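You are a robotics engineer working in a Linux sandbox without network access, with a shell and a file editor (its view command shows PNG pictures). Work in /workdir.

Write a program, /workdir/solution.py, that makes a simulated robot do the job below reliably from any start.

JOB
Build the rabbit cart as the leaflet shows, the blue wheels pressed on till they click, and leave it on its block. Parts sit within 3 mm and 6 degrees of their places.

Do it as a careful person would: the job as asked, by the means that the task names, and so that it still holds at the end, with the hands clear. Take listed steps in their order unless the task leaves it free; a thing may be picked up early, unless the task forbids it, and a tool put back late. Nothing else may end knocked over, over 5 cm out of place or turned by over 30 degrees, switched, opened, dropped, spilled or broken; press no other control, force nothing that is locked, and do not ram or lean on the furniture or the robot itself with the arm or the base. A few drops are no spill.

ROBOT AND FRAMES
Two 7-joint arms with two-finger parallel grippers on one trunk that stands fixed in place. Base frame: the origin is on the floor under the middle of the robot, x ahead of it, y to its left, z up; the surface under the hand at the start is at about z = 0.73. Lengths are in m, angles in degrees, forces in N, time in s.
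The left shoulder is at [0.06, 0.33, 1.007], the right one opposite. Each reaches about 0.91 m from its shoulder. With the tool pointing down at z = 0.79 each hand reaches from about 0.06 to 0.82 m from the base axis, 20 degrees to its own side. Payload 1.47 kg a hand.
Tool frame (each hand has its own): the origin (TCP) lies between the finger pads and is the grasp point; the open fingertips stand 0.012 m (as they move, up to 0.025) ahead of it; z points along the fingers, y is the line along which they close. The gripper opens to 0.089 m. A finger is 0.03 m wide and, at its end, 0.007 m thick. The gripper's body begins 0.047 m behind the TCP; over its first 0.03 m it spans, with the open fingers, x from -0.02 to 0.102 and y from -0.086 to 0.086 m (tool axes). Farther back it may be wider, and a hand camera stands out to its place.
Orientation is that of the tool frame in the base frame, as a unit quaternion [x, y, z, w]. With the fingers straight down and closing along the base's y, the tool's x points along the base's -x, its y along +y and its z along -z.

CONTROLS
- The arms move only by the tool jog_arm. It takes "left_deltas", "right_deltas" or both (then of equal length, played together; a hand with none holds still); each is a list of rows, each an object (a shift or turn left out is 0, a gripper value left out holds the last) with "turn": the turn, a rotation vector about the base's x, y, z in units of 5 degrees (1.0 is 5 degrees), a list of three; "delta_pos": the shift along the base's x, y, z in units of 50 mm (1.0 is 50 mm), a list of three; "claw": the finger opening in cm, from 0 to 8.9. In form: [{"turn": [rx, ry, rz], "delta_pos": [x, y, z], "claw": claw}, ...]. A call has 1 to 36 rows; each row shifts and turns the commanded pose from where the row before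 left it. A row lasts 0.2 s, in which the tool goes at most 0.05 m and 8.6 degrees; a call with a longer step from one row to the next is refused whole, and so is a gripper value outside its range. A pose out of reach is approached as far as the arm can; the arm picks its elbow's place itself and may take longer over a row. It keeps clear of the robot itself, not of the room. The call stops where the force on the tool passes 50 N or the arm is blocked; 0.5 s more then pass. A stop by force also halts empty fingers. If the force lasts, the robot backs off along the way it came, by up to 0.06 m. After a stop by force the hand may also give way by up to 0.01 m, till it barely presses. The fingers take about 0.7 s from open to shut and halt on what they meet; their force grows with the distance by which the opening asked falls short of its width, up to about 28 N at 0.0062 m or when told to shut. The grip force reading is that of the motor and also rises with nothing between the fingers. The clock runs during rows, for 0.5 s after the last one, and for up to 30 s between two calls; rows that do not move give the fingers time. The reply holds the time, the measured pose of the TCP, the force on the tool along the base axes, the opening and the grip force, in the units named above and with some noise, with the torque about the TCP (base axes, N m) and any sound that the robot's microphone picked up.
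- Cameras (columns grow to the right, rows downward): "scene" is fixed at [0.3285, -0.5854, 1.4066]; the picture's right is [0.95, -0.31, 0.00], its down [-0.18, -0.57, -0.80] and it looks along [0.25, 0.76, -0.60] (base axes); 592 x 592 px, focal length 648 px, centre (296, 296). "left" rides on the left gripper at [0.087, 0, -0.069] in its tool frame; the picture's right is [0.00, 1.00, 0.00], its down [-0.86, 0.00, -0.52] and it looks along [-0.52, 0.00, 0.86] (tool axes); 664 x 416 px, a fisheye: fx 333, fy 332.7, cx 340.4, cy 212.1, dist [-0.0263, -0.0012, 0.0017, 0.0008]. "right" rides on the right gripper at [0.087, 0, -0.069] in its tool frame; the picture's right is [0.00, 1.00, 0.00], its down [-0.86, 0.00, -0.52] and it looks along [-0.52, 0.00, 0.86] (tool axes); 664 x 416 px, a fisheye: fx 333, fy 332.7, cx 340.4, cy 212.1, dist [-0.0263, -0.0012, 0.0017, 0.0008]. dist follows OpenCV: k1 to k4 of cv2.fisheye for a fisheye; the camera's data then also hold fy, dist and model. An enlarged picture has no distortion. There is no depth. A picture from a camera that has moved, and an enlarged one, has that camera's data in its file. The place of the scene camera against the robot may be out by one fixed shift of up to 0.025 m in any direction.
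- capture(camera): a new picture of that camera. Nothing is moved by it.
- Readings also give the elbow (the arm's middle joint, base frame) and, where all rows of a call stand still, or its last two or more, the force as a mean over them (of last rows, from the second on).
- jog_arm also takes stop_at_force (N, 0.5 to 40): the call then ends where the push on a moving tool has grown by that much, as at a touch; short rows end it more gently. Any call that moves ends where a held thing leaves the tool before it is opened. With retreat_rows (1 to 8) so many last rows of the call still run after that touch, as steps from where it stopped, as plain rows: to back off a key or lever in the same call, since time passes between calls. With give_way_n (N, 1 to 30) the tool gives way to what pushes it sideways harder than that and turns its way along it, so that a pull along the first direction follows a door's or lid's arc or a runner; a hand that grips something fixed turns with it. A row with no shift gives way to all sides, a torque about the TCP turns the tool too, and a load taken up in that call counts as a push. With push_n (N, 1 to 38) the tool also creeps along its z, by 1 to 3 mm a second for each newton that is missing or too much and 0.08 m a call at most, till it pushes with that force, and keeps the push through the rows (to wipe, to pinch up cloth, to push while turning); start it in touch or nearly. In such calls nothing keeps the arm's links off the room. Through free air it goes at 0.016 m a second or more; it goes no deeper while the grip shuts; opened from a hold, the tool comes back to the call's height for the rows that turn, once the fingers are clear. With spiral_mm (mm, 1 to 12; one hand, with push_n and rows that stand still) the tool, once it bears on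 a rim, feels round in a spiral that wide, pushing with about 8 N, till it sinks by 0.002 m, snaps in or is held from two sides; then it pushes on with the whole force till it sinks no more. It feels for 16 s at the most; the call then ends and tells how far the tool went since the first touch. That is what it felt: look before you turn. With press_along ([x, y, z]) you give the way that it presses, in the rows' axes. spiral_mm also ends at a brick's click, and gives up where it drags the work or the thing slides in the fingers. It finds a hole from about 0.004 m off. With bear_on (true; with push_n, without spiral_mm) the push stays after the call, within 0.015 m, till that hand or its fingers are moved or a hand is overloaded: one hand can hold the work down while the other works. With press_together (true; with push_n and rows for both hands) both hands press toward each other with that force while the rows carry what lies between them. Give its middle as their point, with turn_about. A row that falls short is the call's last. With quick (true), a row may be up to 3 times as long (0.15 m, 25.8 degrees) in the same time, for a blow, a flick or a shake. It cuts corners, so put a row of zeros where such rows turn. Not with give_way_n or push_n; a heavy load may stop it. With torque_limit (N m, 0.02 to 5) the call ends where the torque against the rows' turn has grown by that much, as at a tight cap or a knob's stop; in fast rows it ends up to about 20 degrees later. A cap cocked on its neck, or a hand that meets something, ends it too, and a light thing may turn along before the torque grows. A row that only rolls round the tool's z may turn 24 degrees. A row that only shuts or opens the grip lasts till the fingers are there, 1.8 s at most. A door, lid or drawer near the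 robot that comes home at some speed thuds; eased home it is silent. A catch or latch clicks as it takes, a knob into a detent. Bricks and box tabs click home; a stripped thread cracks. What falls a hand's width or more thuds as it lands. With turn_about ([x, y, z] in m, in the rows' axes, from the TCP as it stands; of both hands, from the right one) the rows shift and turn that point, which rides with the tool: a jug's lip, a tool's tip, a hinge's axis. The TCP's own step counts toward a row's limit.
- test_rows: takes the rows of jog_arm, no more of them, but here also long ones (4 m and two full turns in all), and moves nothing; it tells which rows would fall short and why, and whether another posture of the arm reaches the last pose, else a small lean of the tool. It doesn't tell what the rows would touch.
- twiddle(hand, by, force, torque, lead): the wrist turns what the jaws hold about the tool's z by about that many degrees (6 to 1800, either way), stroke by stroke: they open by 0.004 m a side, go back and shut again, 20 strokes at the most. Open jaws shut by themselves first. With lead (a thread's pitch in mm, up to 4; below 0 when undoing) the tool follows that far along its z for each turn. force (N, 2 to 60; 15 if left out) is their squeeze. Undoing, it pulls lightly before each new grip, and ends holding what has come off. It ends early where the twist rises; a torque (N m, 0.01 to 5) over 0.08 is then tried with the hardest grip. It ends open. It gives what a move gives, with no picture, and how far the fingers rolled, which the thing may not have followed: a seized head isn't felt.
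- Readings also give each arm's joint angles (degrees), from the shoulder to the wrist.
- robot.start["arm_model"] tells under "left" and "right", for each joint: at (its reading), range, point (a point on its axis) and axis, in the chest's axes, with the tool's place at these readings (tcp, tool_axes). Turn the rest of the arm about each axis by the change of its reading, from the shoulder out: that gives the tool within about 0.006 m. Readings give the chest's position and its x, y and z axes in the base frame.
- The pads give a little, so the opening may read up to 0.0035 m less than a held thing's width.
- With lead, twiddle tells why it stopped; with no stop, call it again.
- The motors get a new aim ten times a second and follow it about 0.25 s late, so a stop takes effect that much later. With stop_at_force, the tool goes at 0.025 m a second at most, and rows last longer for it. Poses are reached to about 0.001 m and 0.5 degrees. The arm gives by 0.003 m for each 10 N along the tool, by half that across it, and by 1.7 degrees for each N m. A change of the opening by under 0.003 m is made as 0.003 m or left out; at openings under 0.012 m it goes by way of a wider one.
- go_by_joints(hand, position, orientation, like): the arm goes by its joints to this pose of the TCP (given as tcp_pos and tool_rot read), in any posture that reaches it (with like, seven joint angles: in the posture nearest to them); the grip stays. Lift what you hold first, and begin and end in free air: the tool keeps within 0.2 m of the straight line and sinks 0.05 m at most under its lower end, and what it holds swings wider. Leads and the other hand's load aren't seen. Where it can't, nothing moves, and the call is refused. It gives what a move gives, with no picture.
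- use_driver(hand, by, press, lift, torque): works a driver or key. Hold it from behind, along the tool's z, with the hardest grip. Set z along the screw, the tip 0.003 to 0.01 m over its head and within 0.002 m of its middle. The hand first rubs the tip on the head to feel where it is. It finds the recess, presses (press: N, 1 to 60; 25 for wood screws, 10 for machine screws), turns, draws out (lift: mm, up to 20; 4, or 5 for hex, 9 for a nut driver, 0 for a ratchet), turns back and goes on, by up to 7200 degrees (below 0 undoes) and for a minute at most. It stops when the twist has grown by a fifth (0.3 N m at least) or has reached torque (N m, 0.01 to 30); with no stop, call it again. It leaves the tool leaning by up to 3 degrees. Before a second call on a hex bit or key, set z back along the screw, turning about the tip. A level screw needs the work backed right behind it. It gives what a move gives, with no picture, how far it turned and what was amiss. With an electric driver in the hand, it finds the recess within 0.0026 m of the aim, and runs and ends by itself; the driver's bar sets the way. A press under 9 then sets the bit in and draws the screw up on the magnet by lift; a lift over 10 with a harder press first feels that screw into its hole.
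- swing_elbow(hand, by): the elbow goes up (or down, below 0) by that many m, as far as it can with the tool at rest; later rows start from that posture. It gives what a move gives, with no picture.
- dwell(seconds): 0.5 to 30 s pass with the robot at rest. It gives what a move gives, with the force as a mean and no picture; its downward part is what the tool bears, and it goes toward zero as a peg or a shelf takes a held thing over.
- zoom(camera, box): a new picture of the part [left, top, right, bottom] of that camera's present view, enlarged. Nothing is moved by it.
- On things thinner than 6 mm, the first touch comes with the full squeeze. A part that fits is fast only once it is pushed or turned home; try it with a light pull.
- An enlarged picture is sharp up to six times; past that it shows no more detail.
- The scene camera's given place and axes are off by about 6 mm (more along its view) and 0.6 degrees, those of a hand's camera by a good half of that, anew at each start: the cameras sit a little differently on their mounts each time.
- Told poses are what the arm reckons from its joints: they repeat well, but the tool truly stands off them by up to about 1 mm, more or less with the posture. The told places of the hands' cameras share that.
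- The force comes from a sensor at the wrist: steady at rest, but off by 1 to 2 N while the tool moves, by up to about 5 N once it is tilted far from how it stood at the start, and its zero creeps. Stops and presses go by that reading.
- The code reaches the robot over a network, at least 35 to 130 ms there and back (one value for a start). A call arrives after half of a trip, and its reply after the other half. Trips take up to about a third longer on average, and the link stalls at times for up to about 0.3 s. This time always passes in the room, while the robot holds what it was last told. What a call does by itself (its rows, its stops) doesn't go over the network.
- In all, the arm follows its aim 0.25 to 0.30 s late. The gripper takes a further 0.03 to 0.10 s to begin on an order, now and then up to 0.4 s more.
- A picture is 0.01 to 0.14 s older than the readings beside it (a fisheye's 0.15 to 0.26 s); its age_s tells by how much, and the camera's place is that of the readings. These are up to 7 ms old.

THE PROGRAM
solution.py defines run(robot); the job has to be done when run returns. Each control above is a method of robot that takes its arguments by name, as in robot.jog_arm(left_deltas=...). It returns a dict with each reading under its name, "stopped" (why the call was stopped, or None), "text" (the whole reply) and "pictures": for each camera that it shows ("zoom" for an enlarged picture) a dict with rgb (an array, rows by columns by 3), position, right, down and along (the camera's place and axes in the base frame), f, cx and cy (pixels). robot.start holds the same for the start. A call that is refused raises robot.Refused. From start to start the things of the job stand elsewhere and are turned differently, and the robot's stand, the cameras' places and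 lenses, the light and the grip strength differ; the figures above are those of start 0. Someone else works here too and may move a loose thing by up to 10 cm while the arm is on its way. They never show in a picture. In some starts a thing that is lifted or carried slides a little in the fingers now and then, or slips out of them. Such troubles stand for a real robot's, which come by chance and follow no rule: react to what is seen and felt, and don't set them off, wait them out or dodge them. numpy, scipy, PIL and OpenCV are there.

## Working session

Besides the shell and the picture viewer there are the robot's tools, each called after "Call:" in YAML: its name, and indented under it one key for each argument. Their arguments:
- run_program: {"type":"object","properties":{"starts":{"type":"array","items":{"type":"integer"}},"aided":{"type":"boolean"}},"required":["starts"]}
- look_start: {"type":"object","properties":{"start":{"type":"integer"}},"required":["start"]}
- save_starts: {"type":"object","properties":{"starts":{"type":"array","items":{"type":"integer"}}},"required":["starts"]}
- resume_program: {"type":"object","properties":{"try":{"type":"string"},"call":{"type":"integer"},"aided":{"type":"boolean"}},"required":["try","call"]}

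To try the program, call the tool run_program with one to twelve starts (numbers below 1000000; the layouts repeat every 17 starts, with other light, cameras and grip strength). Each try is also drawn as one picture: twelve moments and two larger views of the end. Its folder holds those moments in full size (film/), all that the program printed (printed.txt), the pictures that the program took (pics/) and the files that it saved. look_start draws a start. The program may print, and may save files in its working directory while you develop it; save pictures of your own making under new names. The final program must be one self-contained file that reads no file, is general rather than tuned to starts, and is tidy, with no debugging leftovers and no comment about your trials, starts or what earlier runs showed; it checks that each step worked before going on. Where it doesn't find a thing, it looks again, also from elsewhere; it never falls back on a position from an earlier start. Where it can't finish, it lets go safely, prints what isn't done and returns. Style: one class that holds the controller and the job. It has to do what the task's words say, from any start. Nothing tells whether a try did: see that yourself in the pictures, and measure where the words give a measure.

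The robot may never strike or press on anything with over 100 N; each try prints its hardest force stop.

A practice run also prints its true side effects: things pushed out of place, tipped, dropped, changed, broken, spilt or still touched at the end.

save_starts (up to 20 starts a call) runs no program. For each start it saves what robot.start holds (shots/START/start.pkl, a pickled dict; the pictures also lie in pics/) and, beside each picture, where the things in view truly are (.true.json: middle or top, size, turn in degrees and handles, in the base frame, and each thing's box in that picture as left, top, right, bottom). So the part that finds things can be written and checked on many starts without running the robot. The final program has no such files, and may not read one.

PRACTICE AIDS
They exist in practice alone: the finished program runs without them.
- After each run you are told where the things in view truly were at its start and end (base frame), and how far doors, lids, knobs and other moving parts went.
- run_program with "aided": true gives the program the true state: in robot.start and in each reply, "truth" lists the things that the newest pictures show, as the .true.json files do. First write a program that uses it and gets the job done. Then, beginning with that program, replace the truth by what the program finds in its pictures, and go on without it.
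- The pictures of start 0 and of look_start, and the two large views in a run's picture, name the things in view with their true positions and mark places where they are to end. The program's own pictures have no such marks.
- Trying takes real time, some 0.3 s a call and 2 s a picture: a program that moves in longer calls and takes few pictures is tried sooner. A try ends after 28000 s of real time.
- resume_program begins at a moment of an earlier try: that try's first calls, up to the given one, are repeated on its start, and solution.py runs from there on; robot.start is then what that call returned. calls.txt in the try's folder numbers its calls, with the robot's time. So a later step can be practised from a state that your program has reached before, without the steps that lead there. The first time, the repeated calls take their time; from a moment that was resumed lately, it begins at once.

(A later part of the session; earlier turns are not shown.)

```bash
cd /workdir && sed -n 470,757p runs/020_start0/log.txt | grep -v -E " fit axle| look#| fit body" | cut -c1-210
```

```text
 410.3    =watch_entry {'gap': 28.01, 'miss': 0.51, 'angle': 0.44} grip [ 6.  -0.1 15.3] [53.7 -0.3 19.9] body [43.2 -0.3  0.2] z[ 0.   0.4 57.3] x[57.3 -0.9  0. ] 0.9s
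 413.1     =feel True e [ 0.3 -0.7 -0.1] [ 0.2 -0.2 -0.2] F [-0.7 -0.6  0.4]  0.0s
 413.1     =settle e [ 0.3 -0.7 -0.1] [ 0.2 -0.2 -0.2] F [-0.7 -0.6  0.4]  0.0s
 413.1      fit wheel agree 0.96/48 d [ 0.4  0.2 -0.1] [-0.3 -0.8 -0.2]
 413.1     =watch_entry {'gap': 15.37, 'miss': 0.79, 'angle': 0.57} grip [ 6.1  0.3 15.4] [53.6 -0.1 20.1] body [43.2  0.1  0.2] z[ 0.   0.1 57.3] x[57.3 -0.9 -0. ] 0.7s
 413.1    =line_up 15 {'gap': 15.37, 'miss': 0.79, 'angle': 0.57} 0.7s
 415.1     stopped: stopped in row 3 (right hand): the force on the tool changed by as much as was asked; the commanded pose now lies on the row's line, as far along as the tool got
 415.1    =feel False e [-0.9 -7.   0.3] [ 0.1 -0.1 -0. ] F [-1.1 -0.6  0.5] stopped in row 3 (right hand): the force on the tool changed by as much as was asked; the commanded pose now lies on the row's line, 
 415.1     fit wheel agree 0.97/40 d [-0.  -0.2 -0.5] [-0.2 -0.5  0.4]
 415.1    =watch_entry {'gap': 10.78, 'miss': 0.35, 'angle': 0.54} grip [ 5.8  0.2 15.8] [53.6 -0.6 20.3] body [43.3  0.2  0.1] z[ 0.   0.1 57.3] x[57.3 -0.9 -0. ] 0.6s
 417.3     fit wheel agree 0.94/47 d [ 0.1 -0.4  0.2] [-0.2 -0.9 -0.4]
 417.3    =watch_entry {'gap': 14.15, 'miss': 0.37, 'angle': 0.91} grip [ 5.5  0.3 15.5] [53.5 -0.1 20.5] body [43.2  0.1  0.2] z[ 0.1  0.  57.3] x[57.3 -0.9 -0.1] 0.7s
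 419.3     =feel True e [ 0.1 -0.6  0.1] [-0.2  0.2 -0. ] F [-1.1 -0.2  0.2]  0.0s
 419.3     =settle e [ 0.1 -0.6  0.1] [-0.2  0.2 -0. ] F [-1.1 -0.2  0.2]  0.0s
 419.3      fit wheel agree 0.96/48 d [-0.2  0.3  0. ] [-0.4 -0.1 -0. ]
 419.3     =watch_entry {'gap': 15.42, 'miss': 1.0, 'angle': 0.5} grip [ 5.8  0.1 15.6] [53.4 -0.1 20.9] body [43.2  0.   0.2] z[ 0.   0.2 57.3] x[57.3 -0.9 -0. ] 0.7s
 419.3    =line_up 15 {'gap': 15.42, 'miss': 1.0, 'angle': 0.5} 0.7s
 421.9    =feel True e [-0.2 -0.3  0.8] [ 0.1 -0.1 -0.1] F [-1.1 -0.4  0.2]  0.0s
 421.9     fit wheel agree 0.97/33 d [-0.1 -0.1  0. ] [ 0.2  0.1 -0.1]
 421.9    =watch_entry {'gap': 3.27, 'miss': 0.26, 'angle': 0.47} grip [ 5.7 -0.  15.5] [53.4  0.1 20.7] body [43.1  0.2 -0. ] z[ 0.2  0.1 57.3] x[57.3 -0.9 -0.2] 0.8s
 421.9    let_go
 424.0     =claw right 59.7 60.3 0.0s
 426.0  touch_cap right wheel
 427.5   =claw right 0 0.0 0.0s
 434.2    =feel True e [ 0.1 -1.7 -0.5] [ 0.2 -0.2  0.1] F [-1.9 -0.7  1. ]  0.0s
 434.2   =travel right [  -3.5 -101.5   36.7](h89 l45,-1) e [ 0.1 -1.7 -0.5] [ 0.2 -0.2  0.1] F [-1.9 -0.7  1. ]  0.1s
 434.2   fit wheel agree 0.98/102 d [-0.   0.2 -1.4] [ 1.8 -0.4  0.4]
 437.6   =settle e [ 0.2  0.4 -0.4] [ 0.2 -0.  -0.3] F [-1.7 -0.6  0.6]  0.0s
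 438.9   =feel True e [-0.8 -0.2 -0.2] [-0.4  0.1  0.3] F [-1.6 -0.9  0.6]  0.0s
 438.9  press dict [ 2.3 -0.   0. ]
 440.1   both [ 1.8 77.8 35.9] [ 2.4 -0.4 -0.1] [ -2.1 -80.5  35.1] [-1.5 -2.5  1.1]
 441.3   both [ 2.5 77.6 36. ] [2.2 1.2 0. ] [ -0.8 -80.6  34.9] [-1.8 -4.8  1.2]
 442.5   both [ 2.5 77.5 36. ] [2.1 3.7 0.1] [ -1.2 -80.6  34.9] [-1.6 -6.1  1.4]
 443.7   both [ 3.4 77.3 36.3] [1.7 6.5 0.2] [ -0.6 -80.4  35. ] [-2.  -8.6  2. ]
 444.9   both [ 3.4 77.3 36.3] [1.5 7.9 0.2] [ -1.  -80.4  35. ] [-0.8 -9.1  1.6]
 446.1   both [ 3.  77.  36.3] [ 2.6  9.4 -0.1] [ -1.  -80.5  35. ] [ -1.2 -11.8   2.2]
 447.4   both [ 2.9 77.  36.4] [ 2.9 10.9  0. ] [ -1.1 -80.4  35. ] [ -0.9 -13.    2.3]
 448.6   both [ 2.9 76.9 36.5] [ 2.5 13.8  0.1] [ -1.2 -80.3  34.9] [ -1.9 -16.    3. ]
 449.8   both [ 2.9 76.9 36.5] [ 2.2 15.3  0.1] [ -1.2 -80.3  34.9] [ -2.1 -17.3   3.3]
 451.0   both [ 2.4 76.8 36.7] [ 3.1 17.2  0.2] [ -1.8 -80.2  34.8] [ -1.3 -19.4   2. ]
 452.2   HEARD snap
 452.2   both [ 2.7 76.8 36.2] [ 1.8 19.2  1. ] [ -1.6 -79.2  35.2] [ -1.9 -20.1   3. ]
 453.4   both [ 2.4 76.6 36.1] [ 3.2 16.9  0.1] [ -1.7 -79.4  35.2] [ -0.5 -16.6   1.5]
 454.6   both [ 1.1 76.8 36.2] [ 3.2 12.9  0.1] [ -2.6 -79.6  34.7] [ -0.8 -14.4   2.4]
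 455.9   both [ 0.9 76.8 36.2] [ 2.7 11.3  0.1] [ -2.9 -79.6  34.9] [ -1.2 -12.8   1.5]
 457.1   both [ 1.  76.9 36.1] [1.4 9.5 0. ] [ -2.9 -79.7  35.1] [-0.7 -9.8  0.6]
 458.3   both [ 1.1 76.9 36.1] [1.7 6.9 0.1] [ -2.8 -79.8  35.2] [-1.5 -6.9  0.7]
 459.5   both [ 1.6 77.1 36.6] [ 1.3  3.4 -0.1] [ -2.5 -79.9  35.1] [-1.8 -4.6  1.3]
 460.7   both [ 2.  77.3 36.3] [1.  0.8 0. ] [ -2.4 -80.   35.2] [-1.5 -1.7  0.8]
 461.9   both [ 2.1 77.9 36.6] [ 2.7 -3.1 -0.2] [ -1.5 -82.2  35.2] [-1.9 -0.9  0.6]
 463.5   both [ 2.7 93.7 36.3] [ 2.7 -3.1 -0.2] [ -1.9 -98.6  34.7] [-2.1 -0.8  0.4]
 463.5  =press True 0.1s
 463.5  fit wheel agree 0.99/102 d [2.  1.5 0.1] [-1.2 -0.3  0.7]
 463.5  park right
 468.2   =travel right [ -50. -330.  180.](h90 l50,-0) e [-0.7  0.4 -0.6] [0.2 0.1 0. ] F [-2.  -0.9  0.6]  0.2s
 470.6   =claw right 14 14.1 0.0s
 470.6 carry_out the rabbit
 472.6  =travel left [ 15.2 160.2 110. ](h-90 l-60,-0) e [-0.3  0.2  0.2] [-0.1  0.3 -0.2] F [ 3.6 -3.5  0.1]  0.0s
 472.6  fetch the rabbit ('left', 'right')
 472.6   =plan rabbit plan rabbit (5, -1, 200) cost 0.0 pad [-17.7   0.   57.5] tool [-107.9 -194.8   59.9] (h-0 l0,-20) -> (h0 l0,-20) 0.1s
 472.6   pick plan rabbit (5, -1, 200) cost 0.0 pad [-17.7   0.   57.5] tool [-107.9 -194.8   59.9] (h-0 l0,-20) -> (h0 l0,-20)
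 474.1    =claw right 24 24.0 0.0s
 482.3     =feel True e [ 0.4  0.3 -0.1] [ 0.   0.2 -0.1] F [-0.9 -0.7 -0.1]  0.0s
 482.3    =travel right [-107.9 -194.8  104.9](h-0 l0,-20) e [ 0.4  0.3 -0.1] [ 0.   0.2 -0.1] F [-0.9 -0.7 -0.1]  0.1s
 482.3    fit rabbit agree 0.76/227 d [-0.4  0.2  0.9] [ 0.1  0.8 -0. ]
 487.3    =feel True e [ 0.  -0.   0.6] [ 0.   0.1 -0.1] F [-0.7 -0.7  0.2]  0.0s
 487.3    =settle e [ 0.  -0.   0.6] [ 0.   0.1 -0.1] F [-0.7 -0.7  0.2]  0.0s
 488.7    =claw right 0 5.1000000000000005 0.0s
 488.7   insert the rabbit ('left', 'right')
 488.7    lift
 490.5     fit rabbit agree 0.63/106 d [-0.1  0.4  0.3] [ 0.6  0.1 -0.6]
 495.9     =feel True e [ 0.1  0.3 -0.3] [-0.2 -0.   0.1] F [-0.8 -0.6  0.2]  0.0s
 495.9    =travel right [ 10.7  -0.4 146.4](h1 l-0,-21) e [ 0.1  0.3 -0.3] [-0.2 -0.   0.1] F [-0.8 -0.6  0.2]  0.3s
 495.9     fit rabbit agree 0.79/291 d [ 0.3 -1.  -0.8] [-0.3 -0.7  0.4]
 495.9    =watch_entry {'gap': 34.96, 'miss': 0.57, 'angle': 1.01} grip [-18.7   0.4  58.4] [ 19.7   0.4 -53.8] body [43.6 -0.3 -0.2] z[ 0.   0.1 57.3] x[57.3  0.  -0. ] 1.4s
 499.1     =feel True e [-0.7 -0.5  0.5] [-0.1  0.2 -0. ] F [-0.7 -0.9  0.1]  0.0s
 500.3     =settle e [ 0.7  0.  -0.8] [-0.1  0.2 -0. ] F [-0.7 -0.7 -0.1]  0.0s
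 500.3      fit rabbit agree 0.84/288 d [0.3 0.4 0. ] [-0.  -0.   0.1]
 500.3     =watch_entry {'gap': 23.39, 'miss': 0.62, 'angle': 0.18} grip [-18.4   0.   58.5] [ 19.7   0.4 -53.8] body [43.7 -0.4 -0.2] z[ 0.   0.  57.3] x[57.3  0.1 -0. ] 1.5s
 503.1     =feel True e [0.2 0.2 0.6] [-0.1  0.1  0.1] F [-0.8 -0.5  0.2]  0.0s
 503.1     =settle e [0.2 0.2 0.6] [-0.1  0.1  0.1] F [-0.8 -0.5  0.2]  0.0s
 503.1      fit rabbit agree 0.82/315 d [-0.  -0.3 -0.3] [-0.2 -0.   0.2]
 503.1     =watch_entry {'gap': 24.05, 'miss': 0.28, 'angle': 0.47} grip [-18.6   0.3  58.7] [ 19.6   0.1 -53.8] body [43.6 -0.4 -0.1] z[ 0.1  0.1 57.3] x[57.3 -0.  -0.1] 1.4s
 503.1    =line_up 24 {'gap': 24.05, 'miss': 0.28, 'angle': 0.47} 3.0s
 506.4    =feel True e [ 0.   0.  -0.2] [0. 0. 0.] F [-0.8 -0.5  0.1]  0.0s
 506.4     fit rabbit agree 0.85/275 d [-0.1  0.1 -0. ] [ 0.1  0.1 -0.2]
 506.4    =watch_entry {'gap': 15.11, 'miss': 0.12, 'angle': 0.29} grip [-18.6   0.2  58.7] [ 19.7   0.3 -53.8] body [43.8 -0.4 -0.2] z[-0.   0.1 57.3] x[57.3  0.   0. ] 1.5s
 506.4    =line_up 15 {'gap': 15.11, 'miss': 0.12, 'angle': 0.29} 0.0s
 509.8    =feel True e [-0.4  0.1  0.1] [-0.1 -0.  -0.1] F [-0.8 -0.5  0.1]  0.0s
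 509.8     fit rabbit agree 0.82/228 d [-0.1  0.1  0.4] [ 0.2  0.2 -0.1]
 509.8    =watch_entry {'gap': 0.29, 'miss': 0.59, 'angle': 0.45} grip [-18.6   0.1  58.3] [ 19.9   0.4 -53.7] body [43.6 -0.3 -0.2] z[ 0.   0.1 57.3] x[57.3  0.2 -0. ] 1.4s
 509.8    let_go
 512.8     =claw right 14.100000000000001 14.1 0.0s
 514.8  fit rabbit agree 0.83/431 d [ 0.3 -0.2 -0.3] [ 0.2 -0.2  0.4]
 514.8  park right
 522.0   =travel right [ -50. -330.  180.](h90 l50,-0) e [-0.8  0.7 -0.4] [0.2 0.1 0. ] F [-2.2 -1.1  0.5]  0.1s
 524.2 carry_out the first carrot
 525.6  =travel left [ 15.2 160.2 110. ](h-90 l-60,-0) e [-0.  -0.4 -0.5] [ 0.3 -0.3  0.3] F [ 3.3 -3.5 -0.3]  0.0s
 525.6  fetch the first carrot ('left', 'right')
 525.6   =plan carrot plan carrot (18, 1, 200) cost 0.8 pad [-17.   0.  56.] tool [  58.6 -242.5   58.2] (h60 l17,-10) -> (h60 l17,-10) 0.3s
 525.6   =plan carrot plan carrot (18, 1, 200) cost 0.8 pad [-17.   0.  56.] tool [ -16.4 -242.4   57.4] (h60 l18,-10) -> (h60 l17,-10) 0.3s
 525.6   pick plan carrot (18, 1, 200) cost 0.8 pad [-17.   0.  56.] tool [  58.6 -242.5   58.2] (h60 l17,-10) -> (h60 l17,-10)
 527.9    =claw right 32 32.099999999999994 0.0s
 532.4     =feel True e [-0.6 -0.6 -0.1] [ 0.1 -0.2  0.1] F [-1.5 -0.6  0.5]  0.0s
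 532.4    =travel right [  58.6 -242.5  103.2](h60 l17,-10) e [-0.6 -0.6 -0.1] [ 0.1 -0.2  0.1] F [-1.5 -0.6  0.5]  0.1s
 532.4    fit carrot agree 0.99/69 d [0.2 0.2 0.6] [0.  0.  0.1]
 537.4    =feel True e [ 0.3  0.4 -0.7] [0.2 0.3 0.1] F [-1.3 -0.5  0.5]  0.0s
 542.3    =settle e [0.5 0.3 0.5] [0.2 0.3 0.1] F [-1.3 -0.5  0.1]  0.0s
 543.5    =claw right 0 17.7 0.0s
 543.5   insert the first carrot ('left', 'right')
 543.5    lift
 545.3     fit carrot agree 0.92/91 d [ 0.3  0.1 -0.2] [ 0.1 -0.4  0. ]
 550.9     =feel True e [ 0.9 -0.2 -0.4] [ 0.  -0.1 -0. ] F [-1.2 -0.5  0.3]  0.0s
 550.9    =travel right [ 80.5  12.6 145.1](h60 l17,-9) e [ 0.9 -0.2 -0.4] [ 0.  -0.1 -0. ] F [-1.2 -0.5  0.3]  0.4s
 550.9     fit carrot agree 0.89/129 d [-0.   0.1  0.2] [-0.1  0.2 -0.4]
 550.9    =watch_entry {'gap': 39.46, 'miss': 0.48, 'angle': 0.14} grip [-17.6   0.3  56.6] [ 19.5  -0.5 -53.9] body [43.5 -0.2 -0.1] z[ 0.   0.  57.3] x[57.3  0.1 -0. ] 1.3s
 554.0     =feel True e [-0.5  0.4  0.4] [-0.1 -0.  -0. ] F [-1.1 -0.4  0.3]  0.0s
 554.0     =settle e [-0.5  0.4  0.4] [-0.1 -0.  -0. ] F [-1.1 -0.4  0.3]  0.0s
 554.0      fit carrot agree 0.88/124 d [ 0.1 -0.5 -0.5] [ 0.   0.1 -0.5]
 554.0     =watch_entry {'gap': 28.3, 'miss': 0.56, 'angle': 0.11} grip [-18.1   0.6  56.9] [ 19.5  -0.4 -53.9] body [43.6 -0.2 -0.1] z[ 0.   0.  57.3] x[57.3  0.1 -0. ] 1.2s
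 554.0    =line_up 28 {'gap': 28.3, 'miss': 0.56, 'angle': 0.11} 1.2s
 557.7    =feel True e [ 0.1 -0.2 -0.4] [0. 0. 0.] F [-1.1 -0.5  0.3]  0.0s
 557.7     fit carrot agree 0.89/66 d [0.  0.2 0.4] [-0.3  0.  -0.2]
 557.7    =watch_entry {'gap': 1.63, 'miss': 0.38, 'angle': 0.39} grip [-17.8   0.5  56.6] [ 19.7  -0.5 -53.8] body [43.6 -0.1 -0.1] z[-0.   0.  57.3] x[57.3  0.2  0. ] 1.2s
 557.7    let_go
 560.3     =claw right 26.7 26.4 0.0s
 562.3  fit carrot agree 0.97/118 d [-0.3  0.5 -1.7] [ 0.3  0.  -0. ]
 562.3  park right
 567.7   =travel right [ -50. -330.  180.](h90 l50,-0) e [ 0.3 -0.1 -0. ] [ 0.1 -0.4 -0.2] F [-2.  -0.9  0.7]  0.1s
 569.7   =claw right 14 14.399999999999999 0.0s
 569.7 carry_out the second carrot
 571.2  =travel left [ 15.2 160.2 110. ](h-90 l-60,-0) e [0.2 0.  0.3] [-0.1  0.3 -0.2] F [ 3.5 -3.4 -0.4]  0.0s
 571.2  fetch the second carrot ('left', 'right')
 571.2   =plan carrot plan carrot (18, 1, 210) cost 0.7 pad [-24.    0.   52.8] tool [ -17.6 -244.6   56.6] (h60 l26,-15) -> (h70 l28,-10) 0.2s
 571.2   pick plan carrot (18, 1, 210) cost 0.7 pad [-24.    0.   52.8] tool [ -17.6 -244.6   56.6] (h60 l26,-15) -> (h70 l28,-10)
 572.8    =claw right 32 32.4 0.0s
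 577.1     =feel True e [-0.4  0.   0.2] [0.1 0.2 0.1] F [-1.5 -0.7  0.5]  0.0s
 577.1    =travel right [ -17.6 -244.6  101.6](h60 l26,-15) e [-0.4  0.   0.2] [0.1 0.2 0.1] F [-1.5 -0.7  0.5]  0.1s
 577.1    fit carrot agree 0.95/62 d [0.5 0.1 1.2] [ 0.  -0.4  0.1]
 581.9    =feel True e [-0.3 -0.5  0.5] [-0.   0.1  0.1] F [-1.5 -0.8  0.5]  0.0s
 581.9    =settle e [-0.3 -0.5  0.5] [-0.   0.1  0.1] F [-1.5 -0.8  0.5]  0.0s
 583.1    =claw right 0 17.7 0.0s
 583.1   insert the second carrot ('left', 'right')
 583.1    lift
 584.9     fit carrot agree 0.88/75 d [-1.   0.1  0.2] [-0.3  0.2 -0. ]
 590.3     =feel True e [ 0.6 -0.  -0.2] [ 0.  -0.   0.1] F [-1.4 -0.5  0.5]  0.0s
 590.3    =travel right [ 80.3 -21.  143.9](h70 l28,-10) e [ 0.6 -0.  -0.2] [ 0.  -0.   0.1] F [-1.4 -0.5  0.5]  0.2s
 590.3     fit carrot agree 0.88/157 d [ 0.4 -0.5 -0.2] [ 0.1  0.2 -0.1]
 590.3    =watch_entry {'gap': 39.78, 'miss': 0.32, 'angle': 0.18} grip [-24.2   0.2  53.4] [ 28.6  -0.2 -49.6] body [43.6 -0.1 -0.2] z[-0.  -0.  57.3] x[57.3  0.2  0. ] 1.3s
 593.4     =feel True e [-0.3 -0.2  0.3] [-0.   0.2  0.3] F [-1.6 -0.7  0.5]  0.0s
 593.4     =settle e [-0.3 -0.2  0.3] [-0.   0.2  0.3] F [-1.6 -0.7  0.5]  0.0s
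 593.4      fit carrot agree 0.85/139 d [ 0.3  0.5 -0. ] [ 0.1 -0.1 -0.1]
 593.4     =watch_entry {'gap': 28.0, 'miss': 0.31, 'angle': 0.19} grip [-23.7   0.3  53.7] [ 28.6  -0.3 -49.7] body [43.5 -0.2 -0.1] z[ 0.   0.  57.3] x[57.3  0.2 -0. ] 1.2s
 593.4    =line_up 28 {'gap': 28.0, 'miss': 0.31, 'angle': 0.19} 1.2s
 597.1    =feel True e [ 0.2 -0.3 -0.3] [0. 0. 0.] F [-1.7 -0.6  0.6]  0.0s
 597.1     fit carrot agree 0.87/75 d [-0.  -0.4  0.2] [-0.2  0.1 -0.1]
 597.1    =watch_entry {'gap': 2.04, 'miss': 0.46, 'angle': 0.25} grip [-23.9   0.4  53.3] [ 28.8  -0.3 -49.5] body [43.6 -0.2 -0.1] z[-0.   0.  57.3] x[57.3  0.2  0. ] 1.3s
 597.1    let_go
 599.8     =claw right 26.7 26.4 0.0s
 601.8  fit carrot agree 0.98/108 d [ 0.1  0.3 -2. ] [ 0.2 -0.2 -0.1]
 601.8  park right
 607.2   =travel right [ -50. -330.  180.](h90 l50,-0) e [ 0.5 -0.1  0.3] [ 0.1  0.  -0.4] F [-2.  -0.7  0.8]  0.2s
 609.4   =claw right 14 14.399999999999999 0.0s
 609.4 make_safe
 609.4  park left
 612.1   =travel left [-50. 330. 180.](h-90 l-50,-0) e [ 0.3 -0.  -0.9] [-0.4 -0.  -0.2] F [ 2.9 -3.  -0.4]  0.1s
 614.3   =claw left 14 14.1 0.0s
 614.3  park right
 614.3 park left
 616.9 park left
 619.6  =travel left [-50. 330. 180.](h-90 l-50,-0) e [-0.   0.2 -0.4] [ 0.3 -0.   0.2] F [ 3.  -2.9 -0.6]  0.0s
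 620.4 park right
 623.0 park right
 625.7  =travel right [ -50. -330.  180.](h90 l50,-0) e [-0.1 -0.4 -0.2] [-0.1 -0.1 -0.2] F [-2.  -0.8  0.8]  0.0s
 626.5  fit wheel agree 0.95/109 d [1.4 0.5 0.1] [-0.   0.3  1.1]
 626.5  fit wheel agree 1.00/107 d [ 0.1 -0.   0.1] [0.2 0.  0.1]
 626.5  fit carrot agree 0.98/66 d [0.1 0.4 0.2] [ 0.3 -0.1  0.2]
 626.5  fit rabbit agree 0.71/299 d [ 0.2 -0.2  0. ] [-0.2 -0.  -0.1]
 626.5  fit carrot agree 0.95/65 d [-0.  -0.3  0. ] [-0.3  0.1 -0.3]
 626.5 =survey 
        body [43.6 -0.3 -0.4] z[ 0.   0.  57.3] x[57.3  0.1 -0. ] 
        axle [87.8 43.5 30.1] z[ -0.1 -57.3   0.3] x 
        axle [-0.8 43.4 30.2] z[  0.  -57.3   0.6] x 
        wheel [ 87.9 -46.7  30.4] z[-0.4 57.3  0.4] x 
        wheel [ -0.7 -46.8  30.3] z[-0.1 57.3  0.4] x 
        carrot [81.  15.7 46.1] z[ 0.  -0.2 57.3] x 
        rabbit [13.5 -0.4 49.9] z[ 0.1  0.2 57.3] x[57.3  0.1 -0.1] 
        carrot [ 81.5 -15.5  45.9] z[ 0.1  0.3 57.3] x 2.8s
```

```bash
cd /workdir && sed -n 60,176p runs/020_start0/log.txt | grep -v -E " look#| fit body" | cut -c1-210
```

```text
  81.2     fit axle agree 0.97/256 d [ 0.2 -0.6  0.4] [ 0.  -0.1  0. ]
  89.2     =feel True e [ 0.5  0.5 -0.6] [-0.1 -0.1 -0.1] F [ 2.2 -3.1 -0.1]  0.0s
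  89.2    =travel left [ 90.2 166.7  37.4](h-90 l-40,0) e [ 0.5  0.5 -0.6] [-0.1 -0.1 -0.1] F [ 2.2 -3.1 -0.1]  0.2s
  89.2     fit axle agree 0.96/228 d [-0.2  0.2 -0. ] [ 0.1  0.1 -0. ]
  89.2    =watch_entry {'gap': 102.69, 'miss': 0.53, 'angle': 0.41} grip [10.6  0.  17.5] [43.8 -0.3 36.9] body [45.1 -0.1  0.2] z[ 0.   0.5 57.3] x[57.3 -0.1 -0. ] 0.6s
  91.5     =feel True e [0.9 0.  0.2] [-0.   0.   0.1] F [ 2.4 -3.1 -0.1]  0.0s
  92.7     =settle e [-0.2  0.4  0.2] [-0.   0.   0.1] F [ 2.3 -3.3 -0.1]  0.0s
  92.7      fit axle agree 0.98/223 d [ 0.2 -0.1 -0. ] [-0.  -0.3 -0.1]
  92.7     =watch_entry {'gap': 92.2, 'miss': 0.07, 'angle': 0.25} grip [10.6 -0.1 17.6] [43.8 -0.2 36.9] body [45.2  0.1  0.3] z[-0.   0.3 57.3] x[57.3  0.   0. ] 0.4s
  92.7    =line_up 92 {'gap': 92.2, 'miss': 0.07, 'angle': 0.25} 0.4s
  95.0    =feel True e [-0.4 -0.2 -0.4] [-0.  -0.1 -0.2] F [ 2.2 -3.1 -0.1]  0.0s
  95.0     fit axle agree 0.98/207 d [-0.3  0.1 -0. ] [-0.2 -0.3  0.2]
  95.0    =watch_entry {'gap': 79.71, 'miss': 0.7, 'angle': 0.52} grip [10.5  0.2 17.5] [43.9 -0.4 36.8] body [45.2  0.2  0.3] z[-0.1  0.2 57.3] x[57.3  0.2  0.1] 0.4s
  95.0    =line_up 80 {'gap': 79.71, 'miss': 0.7, 'angle': 0.52} 0.0s
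  99.5    =feel True e [ 0.3  0.7 -0. ] [-0.1 -0.   0.2] F [ 2.2 -3.1  0.4]  0.0s
  99.5     fit axle agree 0.95/120 d [ 0.1  0.2 -0. ] [ 0.2 -0.1 -0.2]
  99.5    =watch_entry {'gap': 23.29, 'miss': 0.2, 'angle': 0.52} grip [10.4  0.1 17.4] [43.8 -0.1 36.9] body [44.9  0.1 -0. ] z[-0.1  0.  57.3] x[57.3 -0.1  0.1] 0.7s
  99.5    =line_up 22 {'gap': 23.29, 'miss': 0.2, 'angle': 0.52} 0.0s
 101.9    =feel True e [-0.3 -0.6  0.1] [ 0.1  0.1 -0. ] F [ 2.4 -2.9  0.3]  0.0s
 101.9     fit axle agree 0.82/104 d [ 0.1  0.3 -0.5] [-0.4 -0.1 -0.1]
 101.9    =watch_entry {'gap': 11.61, 'miss': 0.21, 'angle': 0.81} grip [ 9.9 -0.  17.6] [44.  -0.1 36.7] body [44.8  0.1  0.1] z[-0.   0.  57.3] x[57.3 -0.2  0. ] 0.6s
 101.9    =line_up 12 {'gap': 11.61, 'miss': 0.21, 'angle': 0.81} 0.0s
 104.2    =feel True e [0.  0.2 0.2] [0. 0. 0.] F [ 2.3 -3.2  0.2]  0.0s
 104.2     fit axle agree 0.89/87 d [-0.3 -0.3 -1.6] [-0.6  0.1 -0. ]
 104.2    =watch_entry {'gap': 2.95, 'miss': 0.73, 'angle': 1.45} grip [ 9.1  0.2 19.1] [44.4 -0.  36.2] body [44.8  0.2  0.1] z[ 0.  -0.  57.3] x[57.3 -0.2 -0. ] 0.7s
 104.2    let_go
 106.2     =claw left 59.7 60.0 0.0s
 108.2  park left
 111.8   =travel left [-50. 330. 180.](h-90 l-50,-0) e [-0.6  0.5  0.3] [ 0.1  0.1 -0.1] F [ 3.  -3.8  0. ]  0.1s
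 114.0   =claw left 14 14.1 0.0s
 114.0 carry_out the front axle
 114.0  park right
 114.0  fetch the front axle ['left']
 114.0   =plan axle plan axle (51, 1, 310) cost 1.0 pad [ 9.5  0.  17.7] tool [-104.9  267.8   33.1] (h-90 l-40,0) -> (h-90 l-40,0) 0.4s
 114.0   pick plan axle (51, 1, 310) cost 1.0 pad [ 9.5  0.  17.7] tool [-104.9  267.8   33.1] (h-90 l-40,0) -> (h-90 l-40,0)
 116.1    =claw left 64 63.6 0.0s
 118.3    =travel left [-104.9  267.8   78.1](h-90 l-40,0) e [-0.6  0.2 -0.7] [-0.3 -0.1  0.4] F [ 2.2 -3.1  0.1]  0.0s
 118.3    fit axle agree 0.98/239 d [ 0.1 -0.1 -0.1] [-0.2  0.1  0.1]
 123.1    =feel True e [ 0.3 -0.1  0.1] [-0.2  0.5 -0.1] F [ 2.3 -3.1  0.2]  0.0s
 123.1    =settle e [ 0.3 -0.1  0.1] [-0.2  0.5 -0.1] F [ 2.3 -3.1  0.2]  0.0s
 124.9    =claw left 0 51.3 0.0s
 124.9   insert the front axle ['left']
 124.9    lift
 126.7     fit axle agree 0.95/257 d [ 0.1 -0.1  0.5] [ 0.1  0.4 -0. ]
 130.9     =feel True e [-0.9 -0.1 -0.2] [-0.  -0.1  0.1] F [ 2.3 -3.2  0. ]  0.0s
 130.9    =travel left [  0.4 165.9  38.2](h-91 l-40,0) e [-0.9 -0.1 -0.2] [-0.  -0.1  0.1] F [ 2.3 -3.2  0. ]  0.1s
 130.9     fit axle agree 0.97/220 d [ 0.3 -0.  -1.1] [ 2.2  0.3 -0.2]
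 130.9    =watch_entry {'gap': 102.17, 'miss': 4.76, 'angle': 2.57} grip [ 9.  -0.3 18.3] [42.3 -0.1 38.6] body [44.8 -0.2  0.1] z[-0.   0.4 57.3] x[57.3 -0.2  0. ] 0.6s
 133.2     =feel True e [ 0.3 -0.6  0.2] [ 0.1  0.1 -0.2] F [ 2.6 -3.2 -0.3]  0.0s
 133.2     =settle e [ 0.3 -0.6  0.2] [ 0.1  0.1 -0.2] F [ 2.6 -3.2 -0.3]  0.0s
 133.2      fit axle agree 0.97/222 d [-0.1 -0.   0.2] [0.  0.1 0.1]
 133.2     =watch_entry {'gap': 91.29, 'miss': 0.4, 'angle': 0.09} grip [ 9.2 -0.1 18.1] [42.3 -0.2 38.6] body [44.8  0.2  0.5] z[ 0.1  0.3 57.3] x[57.3 -0.3 -0.1] 0.6s
 133.2    =line_up 92 {'gap': 91.29, 'miss': 0.4, 'angle': 0.09} 0.6s
 135.6    =feel True e [ 0.6  0.7 -0.1] [0. 0. 0.] F [ 2.5 -3.1 -0.2]  0.0s
 135.6     fit axle agree 0.96/206 d [-0.1 -0.2 -0.4] [-0.   0.4  0. ]
 135.6    =watch_entry {'gap': 80.46, 'miss': 0.95, 'angle': 0.02} grip [ 9.1 -0.1 18.6] [42.3 -0.2 38.6] body [44.8  0.2  0.6] z[ 0.1  0.3 57.3] x[57.3 -0.3 -0.1] 0.6s
 137.5     =feel True e [ 0.4 -0.6  0.2] [-0.   0.1 -0. ] F [ 2.5 -2.9 -0.4]  0.0s
 137.5     =settle e [ 0.4 -0.6  0.2] [-0.   0.1 -0. ] F [ 2.5 -2.9 -0.4]  0.0s
 137.5      fit axle agree 0.96/207 d [ 0.   0.2 -0. ] [ 0.1  0.2 -0. ]
 137.5     =watch_entry {'gap': 79.54, 'miss': 0.38, 'angle': 0.04} grip [ 8.9 -0.1 18.4] [42.3 -0.2 38.7] body [44.7  0.1  0.4] z[ 0.1  0.3 57.3] x[57.3 -0.3 -0.1] 0.5s
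 137.5    =line_up 80 {'gap': 79.54, 'miss': 0.38, 'angle': 0.04} 0.5s
 142.1    =feel True e [-1.   1.1 -0.4] [0. 0. 0.] F [ 2.4 -3.2 -0.5]  0.0s
 142.1     fit axle agree 0.95/121 d [ 0.1  0.3 -0.4] [-0.   0.1  0. ]
 142.1    =watch_entry {'gap': 23.9, 'miss': 0.5, 'angle': 0.5} grip [ 8.4 -0.2 18.5] [42.3 -0.2 38.6] body [44.7 -0.2 -0. ] z[-0.   0.  57.3] x[57.3  0.1  0. ] 0.7s
 142.1    =line_up 22 {'gap': 23.9, 'miss': 0.5, 'angle': 0.5} 0.0s
 144.4    =feel True e [ 0.6 -0.3 -0.1] [0. 0. 0.] F [ 2.3 -3.2 -0.2]  0.0s
 144.4     fit axle agree 0.96/104 d [-0.5 -0.6  0.1] [-1.4 -0.   0. ]
 144.4    =watch_entry {'gap': 11.32, 'miss': 2.09, 'angle': 1.67} grip [ 8.9  0.3 18.9] [43.2 -0.3 37.6] body [44.8 -0.3  0. ] z[-0.   0.1 57.3] x[57.3 -0.   0. ] 0.6s
 146.4     =feel True e [0.1 0.1 0.2] [-0.1  0.1  0.1] F [ 2.3 -3.3  0.4]  0.0s
 146.4     =settle e [0.1 0.1 0.2] [-0.1  0.1  0.1] F [ 2.3 -3.3  0.4]  0.0s
 146.4      fit axle agree 0.95/105 d [ 0.5 -0.1 -0.4] [-0.2 -0.   0.2]
 146.4     =watch_entry {'gap': 12.01, 'miss': 1.11, 'angle': 0.42} grip [ 8.7 -0.2 19.2] [43.4 -0.4 37.4] body [44.9 -0.2  0. ] z[ 0.   0.1 57.3] x[57.3  0.  -0. ] 0.7s
 148.4     =feel True e [-0.  -0.6  0.7] [ 0.1 -0.2 -0.2] F [ 1.9 -2.5  0.5]  0.0s
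 148.4     =settle e [-0.  -0.6  0.7] [ 0.1 -0.2 -0.2] F [ 1.9 -2.5  0.5]  0.0s
 148.4      fit axle agree 0.97/103 d [-0.3  0.3  0.4] [ 0.6 -0.1 -0.1]
 148.4     =watch_entry {'gap': 11.71, 'miss': 0.52, 'angle': 0.68} grip [ 8.7  0.  18.7] [43.  -0.3 37.9] body [44.  -0.2  0.1] z[-0.  -0.1 57.3] x[57.3  0.   0. ] 0.6s
 148.4    =line_up 12 {'gap': 11.71, 'miss': 0.52, 'angle': 0.68} 1.3s
 150.7    =feel True e [-0.4  0.2 -0.5] [ 0.1 -0.1 -0. ] F [ 2.2 -2.8 -0.1]  0.0s
 150.7     fit axle agree 0.83/92 d [ 0.   0.1 -0. ] [ 0.3 -0.1 -0.1]
 150.7    =watch_entry {'gap': 3.38, 'miss': 1.38, 'angle': 1.12} grip [ 8.6  0.  18.7] [42.8 -0.2 38.1] body [44.1 -0.2  0.1] z[-0.   0.  57.3] x[57.3  0.   0. ] 0.7s
 150.7    let_go
 152.7     =claw left 60.3 60.0 0.0s
 154.7  park left
 158.0   =travel left [-50. 330. 180.](h-90 l-50,-0) e [-0.3 -0.4 -0.2] [-0.3  0.1  0. ] F [ 2.9 -3.7 -0.1]  0.1s
```

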